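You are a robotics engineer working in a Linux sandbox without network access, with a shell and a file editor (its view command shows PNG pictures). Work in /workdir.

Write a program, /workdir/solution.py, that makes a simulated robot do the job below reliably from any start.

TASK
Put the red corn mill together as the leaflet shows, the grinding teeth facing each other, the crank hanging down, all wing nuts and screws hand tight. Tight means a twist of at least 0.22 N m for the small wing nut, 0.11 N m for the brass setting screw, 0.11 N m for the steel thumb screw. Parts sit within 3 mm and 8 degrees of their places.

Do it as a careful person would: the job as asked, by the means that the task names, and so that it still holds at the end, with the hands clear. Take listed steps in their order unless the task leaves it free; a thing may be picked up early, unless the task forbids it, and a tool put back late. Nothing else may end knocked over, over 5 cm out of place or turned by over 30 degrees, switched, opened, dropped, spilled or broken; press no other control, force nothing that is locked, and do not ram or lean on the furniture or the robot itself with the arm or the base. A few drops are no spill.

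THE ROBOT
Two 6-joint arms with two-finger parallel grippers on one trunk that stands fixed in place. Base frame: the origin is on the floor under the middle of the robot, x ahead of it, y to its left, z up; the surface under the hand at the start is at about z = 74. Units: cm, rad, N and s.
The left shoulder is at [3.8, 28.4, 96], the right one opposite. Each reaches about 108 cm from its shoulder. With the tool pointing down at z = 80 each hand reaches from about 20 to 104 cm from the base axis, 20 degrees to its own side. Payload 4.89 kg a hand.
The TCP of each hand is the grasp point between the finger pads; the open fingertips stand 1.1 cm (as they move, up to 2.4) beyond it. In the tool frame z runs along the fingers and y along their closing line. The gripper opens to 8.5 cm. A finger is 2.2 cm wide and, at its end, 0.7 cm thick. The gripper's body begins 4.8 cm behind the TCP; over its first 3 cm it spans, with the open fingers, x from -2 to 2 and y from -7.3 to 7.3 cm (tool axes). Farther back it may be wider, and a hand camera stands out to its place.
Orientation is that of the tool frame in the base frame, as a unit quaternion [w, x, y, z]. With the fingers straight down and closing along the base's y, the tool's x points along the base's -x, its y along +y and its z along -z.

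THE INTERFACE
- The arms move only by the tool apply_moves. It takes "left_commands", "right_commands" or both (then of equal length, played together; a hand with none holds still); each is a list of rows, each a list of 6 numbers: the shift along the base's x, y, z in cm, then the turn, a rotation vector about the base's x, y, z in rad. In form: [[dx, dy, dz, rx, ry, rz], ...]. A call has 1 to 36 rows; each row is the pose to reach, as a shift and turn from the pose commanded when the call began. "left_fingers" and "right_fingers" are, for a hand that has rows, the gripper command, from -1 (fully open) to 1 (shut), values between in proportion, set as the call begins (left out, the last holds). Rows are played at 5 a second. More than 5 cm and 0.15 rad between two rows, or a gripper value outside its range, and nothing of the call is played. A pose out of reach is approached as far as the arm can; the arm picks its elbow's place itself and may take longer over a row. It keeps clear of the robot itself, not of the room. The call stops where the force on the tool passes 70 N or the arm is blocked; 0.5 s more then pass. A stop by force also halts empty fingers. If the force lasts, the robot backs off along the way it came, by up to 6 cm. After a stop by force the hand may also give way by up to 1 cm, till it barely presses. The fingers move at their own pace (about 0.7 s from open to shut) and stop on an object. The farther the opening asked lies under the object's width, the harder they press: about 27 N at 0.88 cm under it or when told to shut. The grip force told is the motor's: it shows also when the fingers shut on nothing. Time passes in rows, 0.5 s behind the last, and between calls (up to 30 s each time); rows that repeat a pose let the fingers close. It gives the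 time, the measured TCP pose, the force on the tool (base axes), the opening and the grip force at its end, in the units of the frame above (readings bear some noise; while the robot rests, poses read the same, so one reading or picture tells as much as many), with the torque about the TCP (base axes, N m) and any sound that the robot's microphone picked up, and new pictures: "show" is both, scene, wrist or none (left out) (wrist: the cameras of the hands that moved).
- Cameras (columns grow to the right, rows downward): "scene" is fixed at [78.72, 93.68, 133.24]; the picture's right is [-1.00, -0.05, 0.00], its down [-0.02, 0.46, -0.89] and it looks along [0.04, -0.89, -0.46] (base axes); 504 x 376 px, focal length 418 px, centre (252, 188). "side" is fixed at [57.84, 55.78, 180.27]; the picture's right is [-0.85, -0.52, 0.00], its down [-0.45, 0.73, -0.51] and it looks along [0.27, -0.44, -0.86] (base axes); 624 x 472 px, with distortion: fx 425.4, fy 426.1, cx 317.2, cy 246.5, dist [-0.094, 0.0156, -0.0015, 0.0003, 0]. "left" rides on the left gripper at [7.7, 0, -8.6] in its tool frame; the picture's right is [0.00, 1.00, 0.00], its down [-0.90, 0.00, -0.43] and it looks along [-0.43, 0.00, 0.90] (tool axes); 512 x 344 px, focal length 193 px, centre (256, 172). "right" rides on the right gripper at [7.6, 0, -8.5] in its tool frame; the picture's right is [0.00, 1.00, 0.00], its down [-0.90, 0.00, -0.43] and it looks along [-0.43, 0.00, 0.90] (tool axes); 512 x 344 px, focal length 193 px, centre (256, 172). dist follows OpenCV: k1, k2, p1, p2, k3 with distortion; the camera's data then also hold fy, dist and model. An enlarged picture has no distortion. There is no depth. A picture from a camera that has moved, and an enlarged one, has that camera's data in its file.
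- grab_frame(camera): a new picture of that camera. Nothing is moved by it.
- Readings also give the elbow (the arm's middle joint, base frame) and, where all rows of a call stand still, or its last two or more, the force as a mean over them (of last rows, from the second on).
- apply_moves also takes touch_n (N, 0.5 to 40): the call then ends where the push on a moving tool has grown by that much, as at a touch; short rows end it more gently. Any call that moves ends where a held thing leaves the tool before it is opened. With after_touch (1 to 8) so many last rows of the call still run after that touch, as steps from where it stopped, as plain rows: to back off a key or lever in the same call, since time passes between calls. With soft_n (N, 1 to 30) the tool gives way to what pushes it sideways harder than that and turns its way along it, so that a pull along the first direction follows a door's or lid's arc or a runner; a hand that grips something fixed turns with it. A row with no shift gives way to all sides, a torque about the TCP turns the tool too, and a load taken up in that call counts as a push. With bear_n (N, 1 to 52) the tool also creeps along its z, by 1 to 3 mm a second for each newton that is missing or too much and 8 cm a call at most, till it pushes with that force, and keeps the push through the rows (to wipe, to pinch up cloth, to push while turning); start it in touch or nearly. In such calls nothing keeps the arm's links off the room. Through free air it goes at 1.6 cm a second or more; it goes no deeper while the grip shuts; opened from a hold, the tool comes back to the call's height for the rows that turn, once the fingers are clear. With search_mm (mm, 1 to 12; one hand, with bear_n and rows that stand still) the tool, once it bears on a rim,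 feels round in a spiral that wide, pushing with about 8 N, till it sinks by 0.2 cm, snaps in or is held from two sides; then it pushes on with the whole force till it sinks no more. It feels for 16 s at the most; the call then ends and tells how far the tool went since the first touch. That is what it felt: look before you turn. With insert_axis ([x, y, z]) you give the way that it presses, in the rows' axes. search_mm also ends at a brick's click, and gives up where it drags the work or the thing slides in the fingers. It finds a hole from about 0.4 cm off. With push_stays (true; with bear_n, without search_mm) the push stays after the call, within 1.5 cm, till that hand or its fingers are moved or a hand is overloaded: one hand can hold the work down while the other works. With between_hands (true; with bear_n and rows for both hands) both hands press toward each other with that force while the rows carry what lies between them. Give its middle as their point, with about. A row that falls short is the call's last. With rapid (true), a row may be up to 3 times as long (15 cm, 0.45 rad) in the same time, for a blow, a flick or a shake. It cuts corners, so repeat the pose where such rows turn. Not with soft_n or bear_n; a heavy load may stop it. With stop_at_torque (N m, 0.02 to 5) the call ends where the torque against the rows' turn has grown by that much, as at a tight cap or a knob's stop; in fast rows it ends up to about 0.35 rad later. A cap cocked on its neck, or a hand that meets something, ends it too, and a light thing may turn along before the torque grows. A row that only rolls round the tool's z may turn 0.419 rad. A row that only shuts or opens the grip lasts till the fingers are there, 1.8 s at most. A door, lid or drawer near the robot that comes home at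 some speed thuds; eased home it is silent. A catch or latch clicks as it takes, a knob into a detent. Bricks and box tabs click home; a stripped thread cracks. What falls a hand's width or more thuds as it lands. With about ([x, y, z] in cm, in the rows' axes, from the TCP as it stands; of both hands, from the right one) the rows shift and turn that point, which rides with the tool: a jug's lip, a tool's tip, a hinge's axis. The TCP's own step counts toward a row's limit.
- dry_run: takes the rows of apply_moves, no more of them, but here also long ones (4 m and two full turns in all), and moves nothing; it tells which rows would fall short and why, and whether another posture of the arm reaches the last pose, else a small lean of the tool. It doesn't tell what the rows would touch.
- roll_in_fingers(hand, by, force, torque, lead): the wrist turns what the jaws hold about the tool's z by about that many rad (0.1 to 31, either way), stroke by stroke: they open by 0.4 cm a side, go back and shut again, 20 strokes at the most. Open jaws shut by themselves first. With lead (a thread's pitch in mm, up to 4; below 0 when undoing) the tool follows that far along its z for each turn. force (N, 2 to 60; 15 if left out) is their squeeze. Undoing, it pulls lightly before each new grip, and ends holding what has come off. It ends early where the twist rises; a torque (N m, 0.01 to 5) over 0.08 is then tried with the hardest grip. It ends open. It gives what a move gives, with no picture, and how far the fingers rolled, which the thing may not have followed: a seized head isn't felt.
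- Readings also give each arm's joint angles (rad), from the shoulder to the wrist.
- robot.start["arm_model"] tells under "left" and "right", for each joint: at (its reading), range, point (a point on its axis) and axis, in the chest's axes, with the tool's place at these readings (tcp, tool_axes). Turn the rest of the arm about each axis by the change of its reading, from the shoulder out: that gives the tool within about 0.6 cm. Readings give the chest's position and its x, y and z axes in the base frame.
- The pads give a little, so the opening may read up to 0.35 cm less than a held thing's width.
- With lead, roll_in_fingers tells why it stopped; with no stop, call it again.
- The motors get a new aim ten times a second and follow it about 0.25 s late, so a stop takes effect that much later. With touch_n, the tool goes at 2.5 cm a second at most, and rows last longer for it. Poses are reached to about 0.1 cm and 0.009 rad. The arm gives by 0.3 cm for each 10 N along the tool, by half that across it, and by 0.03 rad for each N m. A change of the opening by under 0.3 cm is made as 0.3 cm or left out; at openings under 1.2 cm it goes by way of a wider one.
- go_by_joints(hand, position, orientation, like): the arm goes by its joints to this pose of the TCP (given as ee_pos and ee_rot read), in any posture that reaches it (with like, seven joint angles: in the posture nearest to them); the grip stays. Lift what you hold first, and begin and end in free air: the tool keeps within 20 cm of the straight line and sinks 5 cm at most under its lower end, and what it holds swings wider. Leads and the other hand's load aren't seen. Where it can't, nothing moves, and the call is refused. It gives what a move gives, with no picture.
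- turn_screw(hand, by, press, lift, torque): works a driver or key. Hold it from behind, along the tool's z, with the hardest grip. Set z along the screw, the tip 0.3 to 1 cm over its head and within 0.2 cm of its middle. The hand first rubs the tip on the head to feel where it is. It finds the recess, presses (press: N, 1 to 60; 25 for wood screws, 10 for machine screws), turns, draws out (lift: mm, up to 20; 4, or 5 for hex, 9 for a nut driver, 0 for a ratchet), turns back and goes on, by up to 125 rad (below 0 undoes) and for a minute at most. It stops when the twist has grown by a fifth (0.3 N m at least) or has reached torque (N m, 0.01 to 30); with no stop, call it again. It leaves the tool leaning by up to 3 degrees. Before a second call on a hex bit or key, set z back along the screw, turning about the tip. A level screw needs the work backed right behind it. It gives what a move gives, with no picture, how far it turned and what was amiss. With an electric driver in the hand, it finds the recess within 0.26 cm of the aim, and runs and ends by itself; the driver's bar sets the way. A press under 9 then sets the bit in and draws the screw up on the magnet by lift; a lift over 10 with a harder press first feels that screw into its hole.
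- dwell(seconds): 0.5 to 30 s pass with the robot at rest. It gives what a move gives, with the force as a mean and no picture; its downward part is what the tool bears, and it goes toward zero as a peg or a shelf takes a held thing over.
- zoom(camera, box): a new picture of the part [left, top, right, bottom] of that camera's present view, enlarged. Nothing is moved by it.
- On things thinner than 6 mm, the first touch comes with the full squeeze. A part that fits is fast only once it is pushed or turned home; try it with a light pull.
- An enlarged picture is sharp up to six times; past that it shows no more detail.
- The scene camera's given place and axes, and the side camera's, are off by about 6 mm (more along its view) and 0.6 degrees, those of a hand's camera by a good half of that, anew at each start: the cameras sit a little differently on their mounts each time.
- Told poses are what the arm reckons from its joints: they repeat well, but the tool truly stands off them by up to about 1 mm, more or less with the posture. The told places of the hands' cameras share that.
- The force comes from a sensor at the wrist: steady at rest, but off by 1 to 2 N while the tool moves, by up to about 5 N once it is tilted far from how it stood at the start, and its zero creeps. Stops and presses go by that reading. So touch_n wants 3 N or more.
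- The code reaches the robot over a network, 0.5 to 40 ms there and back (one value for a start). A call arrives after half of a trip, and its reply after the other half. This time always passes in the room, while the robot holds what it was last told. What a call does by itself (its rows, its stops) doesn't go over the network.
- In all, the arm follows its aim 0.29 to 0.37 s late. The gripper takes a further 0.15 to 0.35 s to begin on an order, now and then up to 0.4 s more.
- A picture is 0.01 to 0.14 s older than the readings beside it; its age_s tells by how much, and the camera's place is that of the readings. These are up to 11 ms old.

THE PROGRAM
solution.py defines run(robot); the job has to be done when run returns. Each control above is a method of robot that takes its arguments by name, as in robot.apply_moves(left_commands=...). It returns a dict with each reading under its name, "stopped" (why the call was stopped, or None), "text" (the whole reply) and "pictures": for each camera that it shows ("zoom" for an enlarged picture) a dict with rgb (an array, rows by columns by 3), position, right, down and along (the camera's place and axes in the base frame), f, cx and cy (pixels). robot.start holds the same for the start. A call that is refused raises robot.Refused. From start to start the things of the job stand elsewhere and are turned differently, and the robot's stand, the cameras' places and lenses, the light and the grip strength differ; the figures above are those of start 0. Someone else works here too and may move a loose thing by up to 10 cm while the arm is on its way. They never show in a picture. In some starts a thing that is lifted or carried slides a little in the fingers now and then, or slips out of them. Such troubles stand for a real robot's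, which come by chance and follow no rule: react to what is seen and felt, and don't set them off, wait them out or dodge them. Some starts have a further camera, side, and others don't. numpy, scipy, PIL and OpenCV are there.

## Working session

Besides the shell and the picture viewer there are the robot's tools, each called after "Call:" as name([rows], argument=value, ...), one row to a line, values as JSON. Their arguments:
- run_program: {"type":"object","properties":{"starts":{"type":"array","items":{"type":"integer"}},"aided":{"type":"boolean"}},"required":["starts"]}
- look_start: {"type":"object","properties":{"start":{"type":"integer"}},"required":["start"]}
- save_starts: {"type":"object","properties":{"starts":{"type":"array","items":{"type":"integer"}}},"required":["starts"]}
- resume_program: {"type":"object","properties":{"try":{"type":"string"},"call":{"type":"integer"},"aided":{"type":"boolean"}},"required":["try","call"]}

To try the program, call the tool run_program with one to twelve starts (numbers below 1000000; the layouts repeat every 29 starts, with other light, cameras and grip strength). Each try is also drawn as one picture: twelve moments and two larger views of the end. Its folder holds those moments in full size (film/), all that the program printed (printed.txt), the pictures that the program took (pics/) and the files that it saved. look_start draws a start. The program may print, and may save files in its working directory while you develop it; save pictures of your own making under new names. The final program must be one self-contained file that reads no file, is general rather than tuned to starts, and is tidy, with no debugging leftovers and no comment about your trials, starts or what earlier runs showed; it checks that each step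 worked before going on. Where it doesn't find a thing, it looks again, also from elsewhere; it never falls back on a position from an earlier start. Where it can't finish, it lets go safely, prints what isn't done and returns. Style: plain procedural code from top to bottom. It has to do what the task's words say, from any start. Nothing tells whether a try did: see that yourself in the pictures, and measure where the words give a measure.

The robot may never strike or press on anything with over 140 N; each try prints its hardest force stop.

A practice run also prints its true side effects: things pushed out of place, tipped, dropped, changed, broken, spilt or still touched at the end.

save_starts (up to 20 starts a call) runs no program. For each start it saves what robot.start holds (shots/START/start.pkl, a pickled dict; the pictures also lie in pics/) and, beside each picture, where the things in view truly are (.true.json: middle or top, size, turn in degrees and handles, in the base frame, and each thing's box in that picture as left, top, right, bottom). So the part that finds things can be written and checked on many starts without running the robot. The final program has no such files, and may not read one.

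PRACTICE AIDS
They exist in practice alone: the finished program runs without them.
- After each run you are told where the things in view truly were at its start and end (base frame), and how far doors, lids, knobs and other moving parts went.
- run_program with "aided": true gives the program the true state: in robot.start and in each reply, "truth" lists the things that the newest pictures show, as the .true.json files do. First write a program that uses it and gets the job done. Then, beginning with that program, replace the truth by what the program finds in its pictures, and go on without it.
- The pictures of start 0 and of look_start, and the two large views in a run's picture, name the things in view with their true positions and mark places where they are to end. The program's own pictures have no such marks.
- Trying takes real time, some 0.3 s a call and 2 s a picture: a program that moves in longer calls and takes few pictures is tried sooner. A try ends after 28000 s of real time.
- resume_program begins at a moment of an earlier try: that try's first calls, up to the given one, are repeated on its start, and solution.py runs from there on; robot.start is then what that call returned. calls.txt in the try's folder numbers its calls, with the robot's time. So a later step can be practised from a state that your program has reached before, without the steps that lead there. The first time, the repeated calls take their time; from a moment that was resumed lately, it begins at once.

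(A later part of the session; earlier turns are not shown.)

```bash
cd /workdir && cat src/a_math.py src/b_solid.py src/c_things.py src/c_w_parts.py
```

```text
"""Puts the corn mill together.

The mill and its parts are found by fitting the outlines of simple solid models to the hand cameras' pictures.
Each part is then gripped, lined up while both cameras watch, pushed or screwed home by feel, and measured again.
After a setback the part is looked for anew and its step is done over. Lengths are in cm.
"""
from functools import cache
from itertools import chain, product

import cv2
import numpy as np
from scipy.ndimage import minimum_filter1d
from scipy.optimize import least_squares
from scipy.sparse.csgraph import dijkstra
from scipy.spatial import ConvexHull, cKDTree
from scipy.spatial.transform import Rotation

X, Y, Z = np.eye(3)


# ---------------------------------------------------------------- poses (4 x 4 matrices, cm)

def vec(*values):
    return np.array(values, float)


def unit(v):
    v = np.asarray(v, float)
    return v / np.maximum(np.linalg.norm(v, axis=-1, keepdims=True), 1e-12)


def grid(low, high, step):
    lines = [np.arange(a, b + 1e-6, step) for a, b in zip(low, high)]
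    return np.stack(np.meshgrid(*lines), -1).reshape(-1, len(low))


def pose(place=(0, 0, 0), turn=(0, 0, 0)):
    T = np.eye(4)
    T[:3, :3] = cv2.Rodrigues(vec(*turn))[0]
    T[:3, 3] = place
    return T


def shift(x=0.0, y=0.0, z=0.0):
    return pose((x, y, z))


def spin(axis, by):
    return pose(turn=np.asarray(axis, float) * by)


def turns(axis, count):
    return [spin(axis, 2 * np.pi * k / count) for k in range(count)]


def aim(place, z, x):
    """The pose at a place with its z along one direction and its x toward another."""
    z = unit(z)
    x = unit(x - z * np.dot(x, z))
    T = np.eye(4)
    T[:3] = np.c_[x, np.cross(z, x), z, place]
    return T


def inv(T):
    return np.linalg.inv(T)


def apply(T, points):
    return np.asarray(points, float) @ T[:3, :3].T + T[:3, 3]


def turn_of(T):
    return Rotation.from_matrix(T[:3, :3]).as_rotvec()


def moved(T, offset):
    """T shifted by an offset given in the outer frame."""
    return pose(offset) @ T


def back(T, way):
    """T drawn back along its own z."""
    return T @ shift(z=-way)


def distance(a, b):
    return float(np.linalg.norm(a[:3, 3] - b[:3, 3]))


def angle(a, b):
    return float(np.linalg.norm(turn_of(inv(a) @ b)))


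def between(a, b, share):
    """The pose that share of the way from a to b."""
    T = a @ pose(turn=turn_of(inv(a) @ b) * share)
    T[:3, 3] = a[:3, 3] + (b - a)[:3, 3] * share
    return T


# ---------------------------------------------------------------- solids and their outlines

def loft(outlines, heights, axis):
    """A solid through flat outlines that are stacked along axis 0, 1 or 2."""
    rings = np.array([np.c_[o, np.full(len(o), h)] for o, h in zip(outlines, heights)])
    return rings[..., [[2, 0, 1], [0, 2, 1], [0, 1, 2]][axis]]


def lathe(axis, *profile, sides=32):
    """A turned solid from (radius, height) pairs; a negative radius is half the side of a square."""
    a = np.arange(sides) * 2 * np.pi / sides
    circle = np.c_[np.cos(a), np.sin(a)]
    square = circle / np.abs(circle).max(1, keepdims=True)
    return loft([circle * r if r >= 0 else square * -r for r, _ in profile], [h for _, h in profile], axis)


def rod(axis, radius, low, high, sides=32):
    return lathe(axis, (0, low), (radius, low), (radius, high), (0, high), sides=sides)


def prism(axis, corners, low, high):
    corners = np.asarray(corners, float)
    middle = np.broadcast_to(corners.mean(0), corners.shape)
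    return loft([middle, corners, corners, middle], [low, low, high, high], axis)


def block(x, y, z):
    return prism(2, [(x[0], y[0]), (x[1], y[0]), (x[1], y[1]), (x[0], y[1])], *z)


def mirrored(solid, axis=0):
    return [solid, solid * np.where(np.arange(3) == axis, -1, 1)]


def shape(*solids):
    """Triangles, edges with the normals of the two faces that meet there, and points all over the surface."""
    triangles, edges = [], []
    for s in solids:
        n = np.roll(s, -1, 1)
        triangles += [np.stack([s[:-1], n[:-1], n[1:]], 2), np.stack([s[:-1], n[1:], s[1:]], 2)]
        normal = unit(np.cross(n[1:] - s[:-1], s[1:] - n[:-1]))
        padded = np.concatenate([normal[-1:], normal, normal[:1]])
        first = 0 if np.allclose(s[0], s[-1]) else 1
        edges += [np.stack([s, n, padded[:-1], padded[1:]], 2)[first:-1],
                  np.stack([s[:-1], s[1:], np.roll(normal, 1, 1), normal], 2)]
    triangles = np.concatenate([t.reshape(-1, 3, 3) for t in triangles])
    edges = np.concatenate([e.reshape(-1, 4, 3) for e in edges])
    area = np.linalg.norm(np.cross(triangles[:, 1] - triangles[:, 0], triangles[:, 2] - triangles[:, 0]), axis=1)
    chance = np.random.default_rng(0)
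    picked = triangles[chance.choice(len(area), int(area.sum() * 6), p=area / area.sum())]
    points = np.r_[triangles.reshape(-1, 3), (picked * chance.dirichlet([0.5] * 3, len(picked))[..., None]).sum(1)]
    points = points[np.unique(np.round(points / 0.45), axis=0, return_index=True)[1]]
    return {"triangles": triangles[area > 1e-6], "edges": edges, "points": points}


def pixels(picture, points):
    """Pixel places of points given in the camera's frame."""
    return points[..., :2] / np.maximum(points[..., 2:], 0.5) * picture["f"] + picture["centre"]


def hidden(points, triangles, slack=0.06):
    """Which points (camera frame) lie behind one of the triangles."""
    a, b, c = triangles[triangles[:, :, 2].max(1) > 0].transpose(1, 0, 2)
    planes = np.stack([np.cross(b, c), np.cross(c, a), np.cross(a, b)])
    volume = (a * planes[0]).sum(1)
    planes = (planes / np.where(np.abs(volume) < 1e-9, 1e-9, volume)[:, None]).astype(np.float32)
    behind = []
    for rays in np.array_split(points.astype(np.float32), len(points) // 50 + 1):
        u, v, w = rays @ planes[0].T, rays @ planes[1].T, rays @ planes[2].T
        beyond = u + v + w > 1 + slack / np.linalg.norm(rays, axis=1)[:, None]
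        behind.append(((u > 0) & (v > 0) & (w > 0) & beyond).any(1))
    return np.concatenate(behind)


def outline(picture, form, seen, hiders=(), gap=4.0, margin=3):
    """Points on the edges of a shape that show in a picture, and the edges' directions (shape's frame).

    seen is the shape's pose in the camera's frame; hiders are (shape, seen) pairs that may hide it."""
    a, b, n1, n2 = form["edges"].transpose(1, 0, 2)
    sight = unit((a + b) / 2 - inv(seen)[:3, 3])
    rim = (n1 * sight).sum(1) * (n2 * sight).sum(1) < 0
    sharp = np.abs((n1 * n2).sum(1)) < 0.8
    span = np.linalg.norm(pixels(picture, apply(seen, b)) - pixels(picture, apply(seen, a)), axis=1)
    ends = np.cumsum(np.minimum(span, 600) * (rim | sharp))
    marks = np.arange(gap / 2, ends[-1], gap)
    k = np.searchsorted(ends, marks)
    share = (ends[k] - marks) / np.minimum(span[k], 600)
    points = a[k] + share[:, None] * (b - a)[k]
    q = apply(seen, points)
    at = pixels(picture, q)
    keep = (q[:, 2] > 1) & (at > margin).all(1) & (at < picture["size"] - 1 - margin).all(1)
    normal = unit(np.cross(sight[k], (b - a)[k])) @ seen[:3, :3].T * 0.004
    if keep.any():
        solid = np.concatenate([apply(T, f["triangles"]) for f, T in [(form, seen), *hiders]])
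        corners = pixels(picture, solid)
        solid = solid[(corners.max(1) > at[keep].min(0)).all(1) & (corners.min(1) < at[keep].max(0)).all(1)
                      & (solid[..., 2].min(1) < q[:, 2].max())]
        keep[keep] = ~(hidden((q + normal)[keep], solid) & hidden((q - normal)[keep], solid))
    return points[keep], unit(b - a)[k][keep]


def edge_frames(picture, seen, points, directions):
    """Pixel places of outline points and the unit normals of the outline there."""
    at = pixels(picture, apply(seen, points))
    along = unit(pixels(picture, apply(seen, points + 0.01 * directions)) - at)
    return at, along[:, ::-1] * (1, -1)


def edge_offsets(picture, at, normal, reach_px):
    """How far along each normal the likeliest colour edge lies (pixels), and how strong it is."""
    n = int(np.ceil(reach_px)) + 2
    steps = np.arange(-n, n + 1.0)
    taps = (at[:, None, None] + steps[:, None, None] * normal[:, None, None]
            + np.arange(-2.0, 3)[:, None] * (normal[:, ::-1] * (1, -1))[:, None, None])
    taps = taps.reshape(len(at), -1, 2).astype(np.float32)
    colour = cv2.remap(picture["image"], taps, None, cv2.INTER_LINEAR, borderMode=cv2.BORDER_REPLICATE)
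    colour = colour.reshape(len(at), len(steps), 5, 3).mean(2)
    g = np.linalg.norm(colour[:, 2:] - colour[:, :-2], axis=2)
    left, mid, right = g[:, :-2], g[:, 1:-1], g[:, 2:]
    merit = (mid >= left) * (mid > right) * mid / (mid + 8) * np.exp(-(steps[2:-2] / reach_px) ** 2)
    rows, best = np.arange(len(at)), merit.argmax(1)
    left, mid, right = left[rows, best], mid[rows, best], right[rows, best]
    fine = np.clip(0.5 * (right - left) / np.maximum(2 * mid - left - right, 1e-6), -0.5, 0.5)
    return steps[2:-2][best] + fine, mid * (merit.max(1) > 0)


def prepared(raw):
    """A picture in Lab colours, with its lens data."""
    lab = cv2.cvtColor(np.asarray(raw["rgb"], np.float32) / 255, cv2.COLOR_RGB2Lab)
    image = cv2.GaussianBlur(lab * np.float32([1, 1.2, 1.2]), (0, 0), 0.9)
    return {"image": image, "size": vec(*image.shape[1::-1]), "f": float(raw["f"]),
            "centre": vec(raw["cx"], raw["cy"]) - 0.5, "maps": {}}


# ---------------------------------------------------------------- the mill's parts, each in its own frame

def body_solids():
    """The origin is on the mill's axis in the spigot's face; y points out of the front and z up."""
    return [lathe(1, (0, -9), (2.04, -9), (2.04, -0.16), (2.2, 0), (2.3, 0), (2.4, -0.1), (2.4, -0.8), (3.09, -0.8),
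                  (3.09, -1.41), (2.69, -1.41), (2.69, -10.8), (1.5, -12), (1.29, -13.6), (0.87, -13.6),
                  (0.87, -11.6), (0, -11.6)),
            lathe(2, (2.7, 0), (2.7, 5.19), (2.27, 5.19), (2.27, 1.8), (0, 1.8)) + (0, -6.3, 0),
            *mirrored(block((2.6, 6.35), (-1.94, -1.02), (-0.856, 0.856))),
            *mirrored(lathe(1, (0, -1.02), (0.743, -1.02), (0.743, 4), (0.3, 4), (0.3, 5.57), (0.22, 5.65), (0, 5.65),
                            sides=24) + (5.6, 0, 0)),
            prism(2, [(-0.35, -0.8), (0.35, -0.8), (0.35, -0.16), (0.2, 0), (-0.2, 0), (-0.35, -0.16)], 2.3, 2.71),
            lathe(2, (-0.59, 2.5), (-0.59, 4), (-0.41, 4), (-0.41, 5.45), (-0.28, 5.8), (0, 5.8), sides=8)
            + (0, -2.31, 0),
            rod(2, 1.5, -10, -2.3) + (0, -6.3, 0),
            block((-4.75, 4.75), (-11.21, -1.39), (-15.5, -14.63))]


def ring_solids():
    a = np.linspace(0.193, 2 * np.pi - 0.193, 34)
    circle = np.c_[np.sin(a), np.cos(a)]
    bore, mouth = (np.r_[[(0.47, 2.81)], circle * r, [(-0.47, 2.81)]] for r in (2.45, 2.55))
    rim = np.r_[[(0.05, 1)], circle, [(-0.05, 1)]] * 4.09
    return [loft([mouth, rim, rim, bore, bore, mouth], [0, 0, 0.69, 0.69, 0.1, 0], 1)]


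def auger_solids():
    laps = np.linspace(0, 4.25, 103)[:, None]
    radius, side = vec(1.11, 1.99, 1.99, 1.11), vec(-0.31, -0.2, 0.2, 0.31)
    flights = np.stack([radius * np.sin(2 * np.pi * laps), -9.7 + 2.15 * laps + side,
                        radius * np.cos(2 * np.pi * laps)], -1)
    return [flights, lathe(1, (0, -17.35), (-0.32, -17.35), (-0.563, -16.75), (-0.563, -14.55), (0.8, -14.55),
                           (0.8, -11.32), (1.11, -11.32), (1.99, -10.43), (1.99, -10.13), (1.21, -10.13),
                           (1.21, -0.34), (1.99, -0.34), (1.99, 0), (-0.804, 0), (-0.804, 1.56), (-0.52, 2.12),
                           (0.5, 2.12), (0.5, 3.34), (0.4, 3.44), (0, 3.44))]


def guard_solids():
    a = np.linspace(-1.048, 1.048, 9)[:, None]
    radius, side = vec(4.49, 4.8, 4.8, 4.49), vec(1.19, 1.19, 3.8, 3.8)
    arch = np.stack([radius * np.sin(a), side + 0 * a, radius * np.cos(a) - 4], -1)
    first, last = (np.broadcast_to(end.mean(0), (1, 4, 3)) for end in arch[[0, -1]])
    return [np.concatenate([first, arch, last]),
            lathe(2, (-0.418, 0), (-0.754, 0), (-0.754, 1.6), (-0.418, 1.6), (-0.418, 0), sides=8),
            block((-0.59, 0.59), (0.754, 1.21), (0.62, 1.15)), block((-0.49, 0.49), (1.21, 3.58), (0.78, 2.96))]


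def screw_solids(half_head, shank, boss):
    head = half_head + [(-x, z) for x, z in half_head[::-1]]
    return [lathe(2, (0, 0.08), (shank - 0.09, 0.08), (shank, 0.3), (shank, 1.65), (boss, 1.65), (boss - 0.04, 1.93),
                  (boss - 0.2, 2.22), (0, 2.22), sides=24),
            prism(1, head, -0.28, 0.28)]


NUT = shape(lathe(2, (0.32, 0), (0.84, 0), (0.7, 1), (0.32, 1), (0.32, 0), sides=24),
            *mirrored(prism(1, [(0.5, 0.05), (1.7, 0.8), (1.7, 1.7), (1.19, 1.9), (0.5, 0.98)], -0.227, 0.227)))
SOCKET = shape(rod(2, 1.1, -0.2, 1.8))
SHAPES = {
    "mill": shape(*body_solids()),
    "ring": shape(*ring_solids()),
    "auger": shape(*auger_solids()),
    "disc": shape(lathe(1, (-0.83, 0), (4.09, 0), (4.09, 0.69), (1.59, 0.69), (1.59, 2.02), (-0.83, 2.02), (-0.83, 0))),
    "thimble": shape(lathe(2, (0, 1.32), (0.53, 1.32), (0.53, 0.1), (0.64, 0), (1, 0), (1, 1.5), (0.78, 1.62),
                           (0, 1.62))),
    "yoke": shape(lathe(1, (0.4, -0.51), (1.08, -0.51), (1.08, 0.9), (0.4, 0.9), (0.4, -0.51)),
                  *mirrored(lathe(1, (0.49, -0.5), (1.09, -0.5), (1.09, 0.5), (0.49, 0.5), (0.49, -0.5)) + (5.6, 0, 0)),
                  *mirrored(block((0.8, 4.8), (-0.454, 0.454), (-0.7, 0.7)))),
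    "first wing nut": NUT,
    "second wing nut": NUT,
    "setting screw": shape(*screw_solids([(0.69, 2.13), (2, 2.65), (2, 3.62), (1.5, 4)], 0.38, 0.75)),
    "collar": shape(lathe(2, (0.827, 0), (1.39, 0), (1.39, 0.9), (0.9, 0.9), (0.827, 0.82), (0.827, 0))),
    "crank": shape(lathe(1, (-0.585, -1.1), (1.4, -1.1), (1.4, 1.1), (-0.585, 1.1), (-0.585, -1.1)),
                   lathe(2, (0.785, 1), (0.785, 2.19), (0.3, 2.19), (0.3, 1), sides=24),
                   prism(1, [(-0.89, -1), (0.89, -1), (0.62, -12.7), (-0.62, -12.7)], -0.4, 0.4),
                   lathe(1, (0, -0.4), (1.1, -0.4), (1.41, -0.9), (1.41, -7.5), (0.9, -7.92), (0, -7.92), sides=24)
                   + (0, 0, -12)),
    "thumb screw": shape(*screw_solids([(0.58, 2.07), (1.4, 2.62), (1.4, 3.62), (0.9, 4)], 0.3, 0.69)),
    "guard": shape(*guard_solids()),
    "hopper": shape(lathe(2, (1.77, 0), (2.16, 0), (2.16, 1.75), (2.69, 1.75), (6.25, 9.3), (6.14, 10.76),
                          (5.83, 10.76), (5.83, 9.3), (2.33, 1.95), (1.77, 1.95), (1.77, 0))),
    "cover": shape(lathe(2, (0, 0), (5.45, 0), (5.45, 0.76), (6.5, 0.76), (6.5, 1.5), (1.25, 1.7), (1.25, 3.8),
                         (0.96, 4.1), (0, 4.1))),
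    "board": shape(block((-19.85, 5.95), (-17.65, 8.1), (-16.5, -15.5)),
                   lathe(2, (4.2, -14.63), (2.2, -13), (1.5, -10)) + (0, -6.3, 0),
                   *[rod(2, 0.7, -14.6, -14.05, sides=8) + (x, y, 0) for x in (-3.8, 3.8) for y in (-10.2, -2.4)]),
    "backdrop": shape(prism(1, [(10, -16.5), (10.2, -16.5), (25.2, 11), (25, 11)], -3, 55)),
    "ring holder": shape(block((-3.05, 3.05), (-0.7, -0.05), (-4.1, -2.3)),
                         block((-3.05, 3.05), (0.85, 1.45), (-4.1, -2.3))),
    "disc holder": shape(block((-3.05, 3.05), (-0.7, -0.1), (-4.1, -2.35)),
                         block((-3.05, 3.05), (0.8, 1.45), (-4.1, -2.35)),
                         block((-14.4, 14), (-11.95, 11.3), (-5.1, -4.1)),
                         *[block((x, x + 2), (y, y + 0.7), (-4.1, -3.1)) for x in (-0.25, 5.3) for y in (-8.7, -6.8)],
                         *[rod(2, 0.25, -4.1, -3.5, sides=8) + (11, y, 0) for y in (2.6, 8.45)]),
    "auger holder": shape(*[s for y in ((-9.85, -8.7), (-1.95, -0.65))
                            for s in mirrored(block((1.7, 2.8), y, (-2.8, -1.1)))]),
    "guard holder": shape(block((-0.6, 0.6), (-0.6, 0.6), (-2.05, 0)), rod(2, 0.35, 0, 1.7, sides=8)),
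    "setting screw holder": SOCKET,
    "thumb screw holder": SOCKET,
}

FORWARD, BACKWARD = spin(X, -np.pi / 2), spin(X, np.pi / 2)
SEATS = {  # in the mill's frame and in the leaflet's order
    "ring": shift(y=-0.8),
    "auger": shift(y=-0.03),
    "disc": shift(y=0.12),
    "thimble": shift(y=2.15) @ FORWARD,
    "yoke": shift(y=4.46),
    "first wing nut": shift(-5.6, 4.95) @ FORWARD,
    "second wing nut": shift(5.6, 4.95) @ FORWARD,
    "setting screw": shift(y=3.77) @ FORWARD,
    "collar": shift(y=-13.6) @ BACKWARD,
    "crank": shift(y=-15.65),
    "thumb screw": shift(0, -15.65, 0.56),
    "guard": shift(0, -2.31, 4),
    "hopper": shift(0, -6.3, 3.44),
    "cover": shift(0, -6.3, 13.44),
}

LAID_OUT = {  # how the parts stand on a flat top or in their holders, the most distinct ones first
    "hopper": shift(),
    "cover": shift(),
    "crank": shift(z=1.4) @ spin(Y, np.pi / 2),
    "auger": shift(z=2.8),
    "ring": shift(z=4.05),
    "disc": shift(z=4.1),
    "guard": shift(z=2.05),
    "yoke": shift(z=1.1),
    "collar": shift(),
    "thimble": shift(),
    "thumb screw": shift(z=0.2),
    "setting screw": shift(z=0.2),
    "first wing nut": shift(),
    "second wing nut": shift(),
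}
CARRIERS = {"setting screw": "yoke", "thumb screw": "crank", "cover": "hopper"}

link = {}       # the robot, the table's height, the first pictures, and the tool poses of the grips tried so far
readings = {}   # its latest readings
where = {}      # the poses of the things that have been found, in the base frame
hands = {}      # for each hand: the pose commanded, where its camera sits, and what it holds in which way


class Setback(Exception):
    """A step did not go as it should."""


class NoWay(Setback):
    """A hand cannot get to where it should."""


def points_of(name):
    return apply(where[name], SHAPES[name]["points"])


def middle_of(name, T):
    return apply(T, SHAPES[name]["points"].mean(0))


@cache
def radius_of(name):
    points = SHAPES[name]["points"]
    return np.linalg.norm(points - points.mean(0), axis=1).max()


def seat_of(name):
    """Where a part belongs, going by the part that carries it."""
    carrier = CARRIERS.get(name)
    return (where[carrier] @ inv(SEATS[carrier]) if carrier else where["mill"]) @ SEATS[name]


# ---------------------------------------------------------------- how each part is held and put on

def fingertip(opening):
    """How far the fingertips stand beyond the TCP."""
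    return np.sqrt(5.75 ** 2 - (opening / 2 - 0.55) ** 2) - 3.3


def pinch(point, depth, toward, side, thickness):
    """A grip: the tool's pose with the fingertips at a depth beyond a point, and the thickness that they hold.

    side is where the camera goes."""
    return aim(vec(*point) + unit(toward) * (depth - fingertip(thickness)), toward, side), thickness


def leaning(point, depth, axis, degrees, sides, thickness):
    """Grips from above that lean about an axis."""
    return [pinch(point, depth, apply(spin(axis, np.radians(d)), -Z), side, thickness)
            for d in degrees for side in sides]


def upright(low, degrees, thickness):
    """Grips on a standing round part that lean either way, with the fingers' lower corners beside it at a height."""
    grips = []
    for a in np.radians(degrees):
        beside = min(1.1 * np.cos(a), 0.2 / max(np.tan(a), 0.01))
        grip = pinch((1.1 * np.cos(a) - beside, 0, low + 1.1 * np.sin(a)), 0, apply(spin(Y, -a), -Z), X, thickness)
        grips += [grip, (spin(Z, np.pi) @ grip[0] @ spin(Z, np.pi), thickness)]
    return grips


def rule(hand, axis, ways, standoff, grips, pinches, depth=-0.3, slack=1.3):
    """A part goes on against an axis of its own, from a standoff on, and fits in so many ways round that axis.

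    Its hand takes it in one of the grips down to a depth before the seat, and opens by the slack.
    The pinches (a point, the closing line, the thickness) are where it can be held for other purposes."""
    return {"hand": hand, "axis": axis, "turns": turns(axis, ways), "standoff": standoff, "grips": grips,
            "pinches": pinches, "depth": depth, "slack": slack}


def on_wings(low, hub, thickness):
    """Grips on a nut's or screw's wings that stay above the rim of its hub: a straight one, then leaning ones."""
    return [pinch((1.5 * a, 0, low + (hub - 1.5 * a) * np.tan(a)), 0, apply(spin(Y, a), -Z), side, thickness)
            for a, side in [(0, X), *product((0.14, 0.28, 0.4), (X, -X))]]


def wing_nut():
    return rule("left", Z, 2, 1.1, on_wings(1.15, 0.7, 0.45),
                [((0, 0, 1.25), X, 3.4), ((0, 0, 0.35), Y, 1.6), ((0, 0, 1.5), Y, 0.45), ((1.2, 0, 1.3), Y, 0.45)])


def screw(hand, shank, head):
    return rule(hand, Z, 2, 2.1, on_wings(2.6, 0, 0.56),
                [((0, 0, 0.7), X, shank), ((0, 0, 0.7), Y, shank), ((0, 0, 3.1), X, head), ((0, 0, 3.2), Y, 0.56)])


PARTS = {
    "ring": rule("left", Y, 1, 1.3, leaning((0, 0.39, 0), -3.3, Y, (-38, -45, -32), (-X, X), 0.8),
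                 [(apply(T, (0, 0.39, 3.3)), Y, 0.8) for T in turns(Y, 12)]
                 + [(apply(T, (0, 0.38, 3.14)), T[:3, 2], 1.9) for T in turns(Y, 12)], depth=-0.2, slack=0.8),
    "auger": rule("left", Y, 4, 18.3, leaning((0, -4.86, 0), 1.2, X, (-15, -22, -35, -46), (Y,), 3.98),
                  [((0, y, 0), T[:3, 0], 3.98) for y in (-7.7, -2) for T in turns(Y, 16)[:4]], depth=6.6),
    "disc": rule("left", Y, 4, 3.8, leaning((0, 2.05, 0), 0.9, X, (-35, -42, -50), (Y,), 3.18)
                 + leaning((0, 1.15, 0), 0, X, (-90, -75), (Z, -Z), 3.18),
                 [(apply(T, (0, 0.3, 3.2)), Y, 0.8) for T in turns(Y, 12)[:3]]
                 + [(point, T[:3, 0], thickness) for point, thickness in (((0, 1.5, 0), 3.18), ((0, 0.35, 0), 8.18))
                    for T in turns(Y, 12)[:3]], depth=-0.5),
    "thimble": rule("left", Z, 12, 1.7, upright(0.2, (15, 25, 35, 45, 60), 2) + upright(0.85, (0,), 2)[:1],
                    [((0, 0, z), X, 2) for z in (0.35, 0.8, 1.2)]),
    "yoke": rule("left", Y, 2, 2.1, leaning((0, 0.195, 0), -0.2, Y, (-20, -28, -36), (-X, X), 1.41),
                 [((3, 0, 0), Z, 1.4), ((3, 0, 0), Y, 0.91), ((0, 0.2, 0), Z, 2.16)], depth=0.85, slack=0.45),
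    "first wing nut": wing_nut(),
    "second wing nut": wing_nut(),
    "setting screw": screw("left", 0.8, 4),
    "collar": rule("right", Z, 12, 4.2, upright(0.08, (8, 18, 30, 42), 2.78), [((0, 0, 0.45), X, 2.78)]),
    "crank": rule("right", -Y, 1, 3.3, leaning((0, 0, -5), 0.7, Y, (-60, -66), (-Z,), 0.8),
                  [((0, 0, z), *way) for z in (-3, -5, -8.7) for way in ((Y, 0.8), (X, 1.83 + 0.046 * z))]),
    "thumb screw": screw("right", 0.6, 2.8),
    "guard": rule("left", Z, 1, 2.3, leaning((0, 2.4, 1.4), 0, X, (-20, -28), (Y,), 1.05),
                  [((0, 2.4, 2), X, 1.05), ((0, 0, 0.8), X, 1.51)]
                  + [((x, 2.5, -0.3), Y, 2.61) for x in (-2.8, 2.8)]
                  + [(apply(spin(Y, a), (0, 2.5, 4.65)) - 4 * Z, apply(spin(Y, a), Z), 0.45) for a in (-0.7, 0.7)]),
    "hopper": rule("right", Z, 12, 2.3, leaning((0, 6, 10), 0.7, Y, (0, 25, -25), (X, -X), 0.35),
                   [((0, 6, 10), Y, 0.35), ((0, 0, 0.8), X, 4.32)]),
    "cover": rule("right", Z, 12, 1.5, leaning((0, 0, 2.5), 0, Y, (35, -35, 42, -42), (X,), 2.5),
                  [((0, 0, 3), X, 2.5), ((0, 4.6, 0.8), Z, 1.58)]),
}
THREADS = {  # the pitch, the twist that counts as tight, and an opening in which the wings can turn
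    "first wing nut": (0.1, 0.22, 4.2), "second wing nut": (0.1, 0.22, 4.2),
    "setting screw": (0.125, 0.11, 4.8), "thumb screw": (0.1, 0.11, 3.8)}
ROUND = ("thimble", "collar", "hopper", "cover")
NEARLY_ROUND = (*ROUND, "ring", "disc", "auger")


def way_out(name):
    return seat_of(name)[:3, :3] @ PARTS[name]["axis"]


def nearest_seat(name):
    """The seated pose that is turned most like the part as it is now."""
    all_round = name in ROUND or name in THREADS
    seats = [seat_of(name) @ turn for turn in (turns(Z, 180) if all_round else PARTS[name]["turns"])]
    return min(seats, key=lambda seat: angle(seat, where[name]))


def off_seat(name):
    """How far a part stands before its seat, how far beside the way there, and how much askew."""
    seat, out = nearest_seat(name), way_out(name)
    offset = (where[name] - seat)[:3, 3]
    return offset @ out, np.linalg.norm(np.cross(offset, out)), angle(seat, where[name])


def near_its_seat(name):
    if CARRIERS.get(name, "mill") not in where:
        return False
    before, beside, _ = off_seat(name)
    return -2 < before < PARTS[name]["standoff"] + 4 and beside < 4 and where[name][2, 3] > link["table"] + 12
```

```bash
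cd /workdir && cat src/d_arm.py src/e_see.py
```

```text
# ---------------------------------------------------------------- the arms' geometry and the room around them

SHOULDER = vec(6, 42, 0)
UPPER_ARM, FOREARM, WRIST = 42.5, 39.2, (13.4, 10, 24.2)
JOINT_RANGE = np.array([(-2.9, 2.9), (-1.6, 1.9), (0.15, 2.8), (-1.1, 4.7), (0, 2.9), (-2.93, 2.93)])
SWEEP = vec(80, 70, 45, 25, 25, 10)  # about how far each joint moves the hand per radian
SIDE = {"left": 1, "right": -1}
MIRROR = {"left": np.eye(4), "right": np.diag(vec(1, -1, 1, 1))}


def call(control, **arguments):
    try:
        reply = getattr(link["robot"], control)(**arguments)
    except link["robot"].Refused as refusal:
        raise Setback(f"{control} was refused: {refusal}") from refusal
    readings.update(reply)
    return reply


def tool(hand):
    w, x, y, z = readings[hand + "_ee_rot"]
    return pose(readings[hand + "_ee_pos"], Rotation.from_quat([x, y, z, w]).as_rotvec())


def joints(hand):
    return np.delete(vec(*readings[hand + "_joint angles"]), 2)


def width(hand):
    return readings[hand + "_gripper_width"]


def shoulder(hand):
    return pose(link["robot"].start["chest position"]) @ MIRROR[hand] @ pose(SHOULDER)


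def posture(hand, q):
    """The tool's pose for six joint angles, and the places of the joints from the elbow on."""
    elbow = shoulder(hand) @ spin(Z, -q[0]) @ spin(Y, q[1]) @ shift(z=UPPER_ARM)
    first = elbow @ spin(Y, q[2]) @ shift(z=FOREARM) @ spin(Y, -q[3])
    second = first @ shift(y=-WRIST[0])
    third = second @ shift(x=WRIST[1]) @ spin(X, q[4] - np.pi / 2) @ spin(Y, np.pi) @ spin(Z, -q[5])
    return third @ shift(z=WRIST[2]) @ MIRROR[hand], np.array([T[:3, 3] for T in (elbow, first, second, third)])


def reach(hand, target):
    """The joint angles that take the tool to a pose with the elbow up, or None."""
    T = inv(shoulder(hand)) @ target @ MIRROR[hand] @ shift(z=-WRIST[2])
    swing = np.arctan2(T[1, 3], T[0, 3]) + np.arcsin(min(1, WRIST[0] / np.hypot(T[0, 3], T[1, 3])))
    T = spin(Z, -swing) @ T
    pitch = np.arctan2(-T[0, 2], -T[2, 2])
    x, z = T[0, 3] - WRIST[1] * np.cos(pitch), T[2, 3] + WRIST[1] * np.sin(pitch)
    bend = np.arccos(np.clip((x * x + z * z - UPPER_ARM ** 2 - FOREARM ** 2) / (2 * UPPER_ARM * FOREARM), -1, 1))
    lift = np.arctan2(x, z) - np.arctan2(FOREARM * np.sin(bend), UPPER_ARM + FOREARM * np.cos(bend))
    q = vec(-swing, lift, bend, lift + bend - pitch, np.arccos(np.clip(-T[1, 2], -1, 1)), np.arctan2(-T[1, 0], T[1, 1]))
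    return q if ((q >= JOINT_RANGE[:, 0]) & (q <= JOINT_RANGE[:, 1])).all() else None


def gripper_boxes(opening):
    """Boxes round one finger, the gripper's body and its camera, as x, y and z ranges in the tool's frame."""
    y, tip = opening / 2, fingertip(opening)
    return np.array([((-1.1, 1.1), (y, y + 0.7), (tip - 0.8, tip)),
                     ((-1.1, 1.1), (y, y + 1.35), (tip - 3.7, tip - 0.8)),
                     ((-1.95, 1.95), (y, y + 1.5), (-8, tip - 3.7)),
                     ((-1.35, 1.35), (y, y + 3.2), (-8, tip - 3.9)),
                     ((-1.35, 1.35), (0, y / 2 + 4.8), (-8, -4.3)),
                     ((-1.35, 1.35), (0, 6.8), (-10.3, -6)),
                     ((-1.95, 1.95), (0, 3.7), (-8, -4.8)),
                     ((-3.3, 3.3), (0, 3.75), (-12, -7.9)),
                     ((-5.4, 0), (0, 2), (-12, -8.2)),
                     ((0, 9.6), (0, 1.5), (-11.5, -8.2))])


def arm_balls(T, places):
    """Centres and radii of balls that fill an arm from the elbow to the gripper's base."""
    ends = np.r_[places, [apply(T, (0, 0, -15))]]
    centres = np.concatenate([np.linspace(a, b, n) for a, b, n in zip(ends, ends[1:], (10, 4, 4, 4))])
    return np.r_[centres, [apply(T, (0, 0, -12))]], np.r_[np.full(19, 5.6), 4.8, 4.2, 4.0, 3.9]


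def other(hand):
    return "right" if hand == "left" else "left"


def parking(hand):
    return aim((52, 30 * SIDE[hand], link["table"] + 38), -Z, -X)


def surroundings(hand, without=(), later=(), alone=False):
    """What a hand has to keep clear of: points on all things, and balls that fill the other arm.

    later lists tool poses that the other hand is about to take; alone counts on that hand being parked."""
    points = [points_of(name) for name in where if name not in (hands[hand]["load"], *without)]
    centres, radii = [], []
    now = reach(other(hand), parking(other(hand))) if alone else joints(other(hand))
    for q in [now] + [reach(other(hand), T) for T in later]:
        if q is not None:
            T, places = posture(other(hand), q)
            balls = arm_balls(T, places)
            centres += [*balls[0], *apply(T, [(0, 0, -1), (0, 3, -6), (0, -3, -6), (7.5, 0, -10)])]
            radii += [*balls[1], 6, 5, 5, 3.5]
    return cKDTree(np.concatenate(points or [np.zeros((1, 3))])), np.array(centres), np.array(radii)


def gripper_gaps(T, opening, points):
    """How far each of some points lies outside a gripper."""
    boxes, local = gripper_boxes(opening), apply(inv(T), points)
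    local[:, 1] = np.abs(local[:, 1])
    outside = np.maximum(boxes[..., 0] - local[:, None], local[:, None] - boxes[..., 1])
    return (np.linalg.norm(np.maximum(outside, 0), axis=2) + np.minimum(outside.max(2), 0)).min(1)


def clearance(hand, q, opening, around, load=None):
    """The least gap between an arm, with the points of its load (tool frame), and its surroundings.

    The room that parts not yet found could take up over the table counts as taken."""
    tree, others, other_radii = around
    T, places = posture(hand, q)
    centres, radii = arm_balls(T, places)
    boxes = gripper_boxes(opening)
    gaps = gripper_gaps(T, opening, np.r_[tree.data[tree.query_ball_point(apply(T, (1, 0, -5)), 14)], others])
    gaps[-len(others):] -= other_radii + 2
    up = T[2, :3]
    lowest = T[2, 3] + min((boxes * (up * (1, side, 1))[:, None]).min(2).sum(1).min() for side in (1, -1))
    floor = link["table"] + max([min(2 * radius_of(name), 12) for name in SEATS if name not in where], default=0)
    gap = min(gaps.min(), lowest - floor, (tree.query(centres)[0] - radii).min() - 0.5,
              (centres[:, 2] - radii).min() - floor - 0.5,
              (np.linalg.norm(centres[:, None] - others, axis=2) - radii[:, None] - other_radii).min() - 2)
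    if load is not None:
        points = apply(T, load)
        gap = min(gap, tree.query(points, distance_upper_bound=5)[0].min() - 0.2, points[:, 2].min() - link["table"])
    return min(gap, 4)


def comfort(hand, target, opening, around):
    """How well a tool pose suits: room round the hand, an elbow that is not stretched, a wrist that is not straight."""
    q = reach(hand, target)
    if q is None:
        return -np.inf
    gap = clearance(hand, q, opening, around)
    return min(gap, 0.2) * 10 + min(gap, 1) + min(q[2], 0.8) + 2 * min(q[4], 0.2) - max(abs(q[5]) - 2.5, 0)


def load_points(hand):
    name = hands[hand]["load"]
    return apply(hands[hand]["grip"], SHAPES[name]["points"][::2]) if name else None


# ---------------------------------------------------------------- moving

def play(hand, poses, **options):
    """Plays tool poses as the rows of one call, and keeps track of the pose that is commanded."""
    start = hands[hand]["goal"]
    rows = [np.r_[(T - start)[:3, 3], turn_of(T @ inv(start))].tolist() for T in poses]
    reply = call("apply_moves", **{hand + "_commands": rows}, **options)
    goal = tool(hand) if reply["stopped"] else poses[-1]
    if "row's line" in (reply["stopped"] or ""):
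        line = [between(a, b, share) for a, b in zip([start, *poses], poses) for share in np.linspace(0, 1, 12)]
        goal = min(line, key=lambda T: distance(T, tool(hand)) + 10 * angle(T, tool(hand)))
    hands[hand]["goal"] = goal
    if hands[hand]["load"]:
        where[hands[hand]["load"]] = tool(hand) @ hands[hand]["grip"]
        if "left the tool" in (reply["stopped"] or ""):
            raise Setback(f"the {hands[hand]['load']} has slipped out of the fingers")
    return reply["stopped"]


def glide(hand, path, speed=3.0, pace=1.0, **options):
    """Moves through tool poses with a gentle start and end, and tells what stopped it.

    speed is in cm a row; pace slows the stretch that leads to each pose."""
    path = [hands[hand]["goal"], *path]
    costs = vec(*[max(distance(a, b) / speed, angle(a, b) / 0.12, 1e-6) for a, b in zip(path, path[1:])]) / pace
    marks = np.r_[0, np.cumsum(costs)]
    pieces = int(np.ceil(marks[-1] / 24))
    count = np.arange(int(np.ceil(marks[-1] / pieces)) + 2)
    steps = np.cumsum(np.minimum(1, np.minimum(count + 1, len(count) - count) / 3))
    for piece in range(pieces):
        at = np.interp((piece + steps / steps[-1]) * marks[-1] / pieces, marks, np.arange(len(path)))
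        index = np.minimum(at.astype(int), len(path) - 2)
        stopped = play(hand, [between(path[k], path[k + 1], a - k) for k, a in zip(index, at)], **options)
        if stopped:
            return stopped
    return None


def go(hand, *path, pace=1.0, **options):
    """A move that is not meant to touch anything."""
    stopped = glide(hand, path, pace=pace, **options)
    if not stopped and (distance(tool(hand), path[-1]) > 0.4 or angle(tool(hand), path[-1]) > 0.04):
        call("dwell", seconds=0.5)
        hands[hand]["goal"] = tool(hand)
        stopped = glide(hand, path[-1:], **options)
    if stopped or distance(tool(hand), path[-1]) > 1:
        hands[hand]["goal"] = tool(hand)
        raise Setback(f"the {hand} hand did not get there ({stopped or 'it fell short'})")


def joint_path(a, b):
    return np.linspace(a, b, int(np.abs((b - a) * SWEEP).max() / 1.5) + 2)[1:]


def shortest_route(nodes, free):
    """The postures on the shortest route from the first node to the second on which all are free, or None."""
    costs = np.linalg.norm((nodes[:, None] - nodes) * SWEEP, axis=2) + 4
    checked = set()
    while True:
        lengths, onward = dijkstra(costs, indices=1, return_predecessors=True)
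        if np.isinf(lengths[0]):
            return None
        legs = [(0, onward[0])]
        while legs[-1][1] != 1:
            legs.append((legs[-1][1], onward[legs[-1][1]]))
        for a, b in sorted(set(legs) - checked, key=lambda leg: costs[leg]):
            path = joint_path(nodes[a], nodes[b])
            if not all(free(q) for offset in (3, 0, 5, 1, 4, 2) for q in path[offset::6]):
                costs[a, b] = costs[b, a] = np.inf
                break
            checked.add((a, b))
        else:
            return np.concatenate([joint_path(nodes[a], nodes[b]) for a, b in legs])


def free_way(hand, target):
    """A short way to a tool pose that keeps clear of everything: its poses and the gaps there, or None."""
    ends = [joints(hand), reach(hand, target)]
    if ends[1] is None:
        return None
    around, load = surroundings(hand), load_points(hand)

    def gap(q):
        return clearance(hand, q, width(hand), around, load)

    def free(q):
        return gap(q) > min(margin, *(end_gaps + 0.1 * np.abs((q - ends) * SWEEP).max(1))) - 0.3

    end_gaps = vec(*map(gap, ends))
    offsets = [*unit(grid((-1, -1, 0.25), (1, 1, 1.25), 1)) * 5, *grid((-6, -6, 11), (6, 6, 11), 6), (0, 0, 18),
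               (-8, 0, 16), (-20, 0, 24)]
    detours = [reach(hand, moved(T, offset)) for T in (tool(hand), target)
               for offset in (*offsets, -6 * T[:3, 2], 4 * Z - 12 * T[:3, 2])]
    detours += [reach(hand, moved(parking(hand), (x, y * SIDE[hand], 0))) for x, y in grid((0, -15), (15, 0), 15)]
    detours += [reach(hand, moved(between(tool(hand), target, 0.5), offset))
                for offset in ((0, 0, 10), (-10, 0, 20), (-20, 10 * SIDE[hand], 25))]
    for margin in (2, 0.8) if end_gaps[1] > -0.25 else ():
        route = shortest_route(np.array(ends + [q for q in detours if q is not None and free(q)]), free)
        if route is not None:
            return [posture(hand, q)[0] for q in route], [gap(q) for q in route]
    return None


def follow(hand, way):
    poses, gaps = way
    pace = np.clip(0.2 + minimum_filter1d(gaps, 5) / 4, 0.25, 1)
    go(hand, *poses, speed=3.0 if hands[hand]["load"] else 4.5, pace=pace)


def travel(hand, target, insist=True):
    """Goes to a tool pose through free air; if need be, the other hand makes room."""
    way = free_way(hand, target)
    if not way and insist and not hands[other(hand)]["load"]:
        travel(other(hand), parking(other(hand)), insist=False)
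        way = free_way(hand, target)
    if not way:
        raise Setback(f"there is no free way for the {hand} hand")
    follow(hand, way)


def park(hand):
    if distance(tool(hand), parking(hand)) > 1:
        travel(hand, parking(hand))


def set_fingers(hand, opening):
    play(hand, [hands[hand]["goal"]], **{hand + "_fingers": float(np.clip(1 - opening / 4.25, -1, 1))})


# ---------------------------------------------------------------- looking and measuring

def told_pose(raw):
    return aim(raw["position"], raw["along"], raw["right"])


def camera(hand):
    return tool(hand) @ hands[hand]["mount"] @ hands[hand]["lens"]


@cache
def gripper_shape(opening, boxes=10):
    return shape(*[solid for box in gripper_boxes(opening)[:boxes] for solid in mirrored(block(*box), 1)])


def plain_view(hand, points):
    """Where points show in a hand's plain picture, and that picture's size."""
    plain = link["robot"].start["pictures"][hand]
    size = vec(*plain["rgb"].shape[1::-1])
    lens = {"f": plain["f"], "centre": vec(plain["cx"], plain["cy"])}
    return np.clip(pixels(lens, apply(inv(camera(hand)), points)), 0, size), size


def enlarged(hand, corner, size):
    return call("zoom", camera=hand, box=np.r_[corner, corner + size].tolist())["pictures"]["zoom"]


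def as_picture(hand, raw):
    grippers = [(gripper_shape(round(width(h) + 0.1, 1), 7 if h == hand else 10), inv(camera(hand)) @ tool(h))
                for h in hands]
    return {**prepared(raw), "hand": hand, "told": told_pose(raw), "grippers": grippers}


def snapshot(hand, points):
    """An enlarged picture of what a hand's camera sees round some points."""
    at, size = plain_view(hand, points)
    half = size * np.clip((np.ptp(at, axis=0) / size).max() / 2 + 0.025, 1 / 12, 0.5)
    middle = np.clip((at.min(0) + at.max(0)) / 2, half, size - half)
    return as_picture(hand, enlarged(hand, middle - half, 2 * half))


def panorama(hand):
    """A large picture of what a hand's camera sees above the gripper's body, joined from four-fold enlargements."""
    tile = vec(*link["robot"].start["pictures"][hand]["rgb"].shape[1::-1]) / 4
    tiles = [[enlarged(hand, tile * (column, row), tile) for column in range(4)] for row in range(3)]
    return as_picture(hand, {**tiles[0][0], "rgb": np.vstack([np.hstack([t["rgb"] for t in row]) for row in tiles])})


def eye(picture):
    return picture["told"] @ hands[picture["hand"]]["lens"]


def blockers(picture, name):
    """The fingers and the other things that could hide a part of a thing, with their poses in the camera's frame."""
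    view = inv(eye(picture))
    return picture["grippers"] + [(SHAPES[thing], view @ T) for thing, T in where.items()
                                  if thing not in (name, "backdrop")]


def nudge(x):
    return pose(x[:3], x[3:6])


def edge_odds(image, scale):
    """For eight directions, how much likelier than round about an edge lies at each pixel, in 64ths."""
    image = cv2.resize(image, None, fx=scale, fy=scale, interpolation=cv2.INTER_AREA)
    gx, gy = cv2.Sobel(image, -1, 1, 0) / 4, cv2.Sobel(image, -1, 0, 1) / 4
    xx, xy, yy = (gx * gx).sum(2), (gx * gy).sum(2), (gy * gy).sum(2)
    strength, direction = 64 * (xx + yy) / (xx + yy + 30), np.arctan2(2 * xy, xx - yy) / 2
    cross = cv2.getStructuringElement(cv2.MORPH_CROSS, (3, 3))
    maps = (cv2.dilate(strength * np.cos(direction - np.float32(k * np.pi / 8)) ** 12, cross) for k in range(8))
    return np.pad([np.rint(m - 0.7 * cv2.blur(m, (21, 21))).astype(np.int8) for m in maps], ((0, 0), (1, 1), (1, 1)))


def edge_maps(picture, slack):
    """The odds of edges within slack pixels, less those that belong to known things, and the maps' scale."""
    scale = 2 ** -max(0, np.round(2 * np.log2(slack / 2)) / 2)
    if scale not in picture["maps"]:
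        picture["maps"][scale] = edge_odds(picture["image"], scale)
        if "known" in picture:
            picture["maps"][scale] -= np.maximum(edge_odds(picture["known"], scale), 0)
    return picture["maps"][scale], scale


def slopes_of(points, frame):
    """How points move with each of three shifts along and three turns about a frame's axes (6 x points x 3)."""
    axes = frame[:3, :3].T[:, None]
    return np.r_[np.broadcast_to(axes, (3, *points.shape)), np.cross(axes, points - frame[:3, 3])]


def match(picture, name, T, frame, changes, step, hiders=()):
    """How well a thing's outline lies on a picture's edges, to within about step, for many changes of its pose."""
    view = inv(eye(picture))
    per_cm = picture["f"] / max(apply(view @ T, SHAPES[name]["points"])[:, 2].mean(), 3)
    points, directions = outline(picture, SHAPES[name], view @ T, hiders, max(2, 0.5 * step * per_cm), margin=-500)
    if len(points) < 8:
        return np.zeros(len(changes))
    some = np.linspace(0, len(points) - 1, min(len(points), 80)).astype(int)
    normal = edge_frames(picture, view @ T, points[some], directions[some])[1]
    bins = np.round(np.arctan2(normal[:, 1], normal[:, 0]) * 8 / np.pi).astype(np.int32) % 8
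    maps, scale = edge_maps(picture, 0.7 * step * per_cm)
    seen = apply(view @ T, points[some])
    slopes = slopes_of(seen, view @ frame).transpose(2, 0, 1)
    x, y, z = np.float32(changes) @ np.float32(slopes) + np.float32(seen.T[:, None])
    z = np.float32(picture["f"] * scale) / np.maximum(z, 1)
    middle = np.float32((picture["centre"] + 0.5) * scale + 1)
    column = np.clip(x * z + middle[0], 0, maps.shape[2] - 1).astype(np.int32)
    row = np.clip(y * z + middle[1], 0, maps.shape[1] - 1).astype(np.int32)
    return maps.ravel()[(bins * maps.shape[1] + row) * maps.shape[2] + column].sum(1) / 64 / (len(some) + 8)


def home_in(name, placed, frame, pictures, spread):
    """Tries many changes of a pose in ever narrower boxes; gives the best one and how well it matches."""
    chance, x, box = np.random.default_rng(1), np.zeros(6), 2.5 * spread
    sway = np.linalg.norm(slopes_of(apply(placed(x), SHAPES[name]["points"]), frame), axis=2).mean(1)
    hiders = [blockers(picture, name) for picture in pictures]
    while True:
        step = max((box * sway).max() / 3.5, 0.09)
        changes = np.r_[np.zeros((1, 6)), chance.triangular(-1, 0, 1, (4000, 6)) * box * 1.3]
        scores = np.mean([match(picture, name, placed(x), moved(frame, frame[:3, :3] @ x[:3]), changes, step, hidden_by)
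                          for picture, hidden_by in zip(pictures, hiders)], 0)
        best = (scores - 0.003 * (((x + changes) / spread) ** 2).sum(1)).argmax()
        x = x + changes[best]
        if step < 0.1:
            return x, scores[best]
        box = np.minimum(box, 0.6 * (box * sway).max() / sway)


def measure(name, guess, pictures, spread, frame=None):
    """Finds the pose near a guess at which a thing's outline lies best on the pictures' edges.

    spread tells how far off the guess may be along and about the frame's axes. Also gives the share of the outline
    that is found in each picture, and how well it matches over all."""
    frame, spread = guess if frame is None else frame, vec(*spread)

    def placed(x):
        return frame @ nudge(x) @ inv(frame) @ guess

    x, score = home_in(name, placed, frame, pictures, spread)
    sags = np.repeat([0.0013 * distance(eye(picture), guess) for picture in pictures], 2) * (len(pictures) > 1) + 1e-5
    x, stiffness = np.r_[x, 0 * sags], np.r_[spread, sags] ** -2
    for search in (0.12, 0.08, 0.05, 0.03, 0.01, 0.01):
        matrix, pull, found = np.diag(stiffness), -x * stiffness, []
        for k, picture in enumerate(pictures):
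            view = shift(*x[6 + 2 * k:8 + 2 * k]) @ inv(eye(picture))
            seen = view @ placed(x)
            points, directions = outline(picture, SHAPES[name], seen, blockers(picture, name))
            if len(points) < 12:
                found.append(0.4)
                continue
            at, normal = edge_frames(picture, seen, points, directions)
            points = apply(seen, points)
            reach_px = max(2, search * picture["f"] / points[:, 2].mean())
            offset, strength = edge_offsets(picture, at, normal, reach_px)
            moves = np.zeros((len(x), *points.shape))
            moves[:6] = slopes_of(points, view @ moved(frame, frame[:3, :3] @ x[:3]))
            moves[6 + 2 * k:8 + 2 * k] = np.eye(2, 3)[:, None]
            slopes = ((pixels(picture, points + 1e-4 * moves) - at) * normal).sum(2) / 1e-4
            weight = strength ** 2 / (strength ** 2 + 16) / (1 + (2.5 * offset / reach_px) ** 2) ** 2 / 4
            matrix += (slopes * weight) @ slopes.T
            pull += slopes @ (weight * offset)
            found.append((np.sum((np.abs(offset) < 1.3) & (strength > 2)) + 2) / (len(points) + 5))
        x = x + np.linalg.solve(matrix, pull)
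    return placed(x), found, score


def view_poses(hand, point, direction, away, sides):
    """Tool poses from which the camera sees a point along a direction, above the fingers."""
    lens = hands[hand]["mount"] @ hands[hand]["lens"]
    place = vec(*point) - unit(direction) * away
    return [aim(place, direction, np.cross(direction, side)) @ spin(X, -0.2) @ inv(lens) for side in sides]


def go_to_any(hand, targets, later=()):
    """Travels to the first of some tool poses that is within reach and clear of everything."""
    around = surroundings(hand, later=later)
    for target in targets:
        q = reach(hand, target)
        if q is not None and clearance(hand, q, width(hand), around, load_points(hand)) > 1.5:
            way = free_way(hand, target)
            if way:
                return follow(hand, way)
    raise NoWay(f"the {hand} hand finds no place to look from")


def unhidden(name, place):
    """The share of a thing that no other thing hides from a place."""
    others = [apply(T, SHAPES[thing]["triangles"]) for thing, T in where.items() if thing not in (name, "backdrop")]
    view = inv(aim(place, where[name][:3, 3] - place, X + Y))
    points = points_of(name)
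    return 1 - hidden(apply(view, points[::len(points) // 40 + 1]), apply(view, np.concatenate(others)), 0.3).mean()


def look_at(hand, name, across=0 * Z, along=0 * Z, margin=0.0):
    """A picture of a thing from where it shows well, if possible across one line of sight and along another."""
    middle, options = middle_of(name, where[name]), []
    for turn in turns(Z, 12):
        for slope in (0.45, 0.8, 1.8):
            direction = apply(turn, unit((1, 0, -slope)))
            score = (2 * unhidden(name, middle - direction * 20) + 0.2 * direction[0] - 0.3 * (slope < 0.5)
                     - (direction @ across) ** 2 + (direction @ along) ** 2)
            options += [(score - 0.04 * away, direction, away + radius_of(name)) for away in (15, 22, 30)]
    options.sort(key=lambda option: -option[0])
    go_to_any(hand, (T for _, direction, away in options for T in view_poses(hand, middle, direction, away, [-Z, Z])))
    return snapshot(hand, np.concatenate([points_of(name) + margin * corner for corner in grid([-1] * 3, [1] * 3, 2)]))
```

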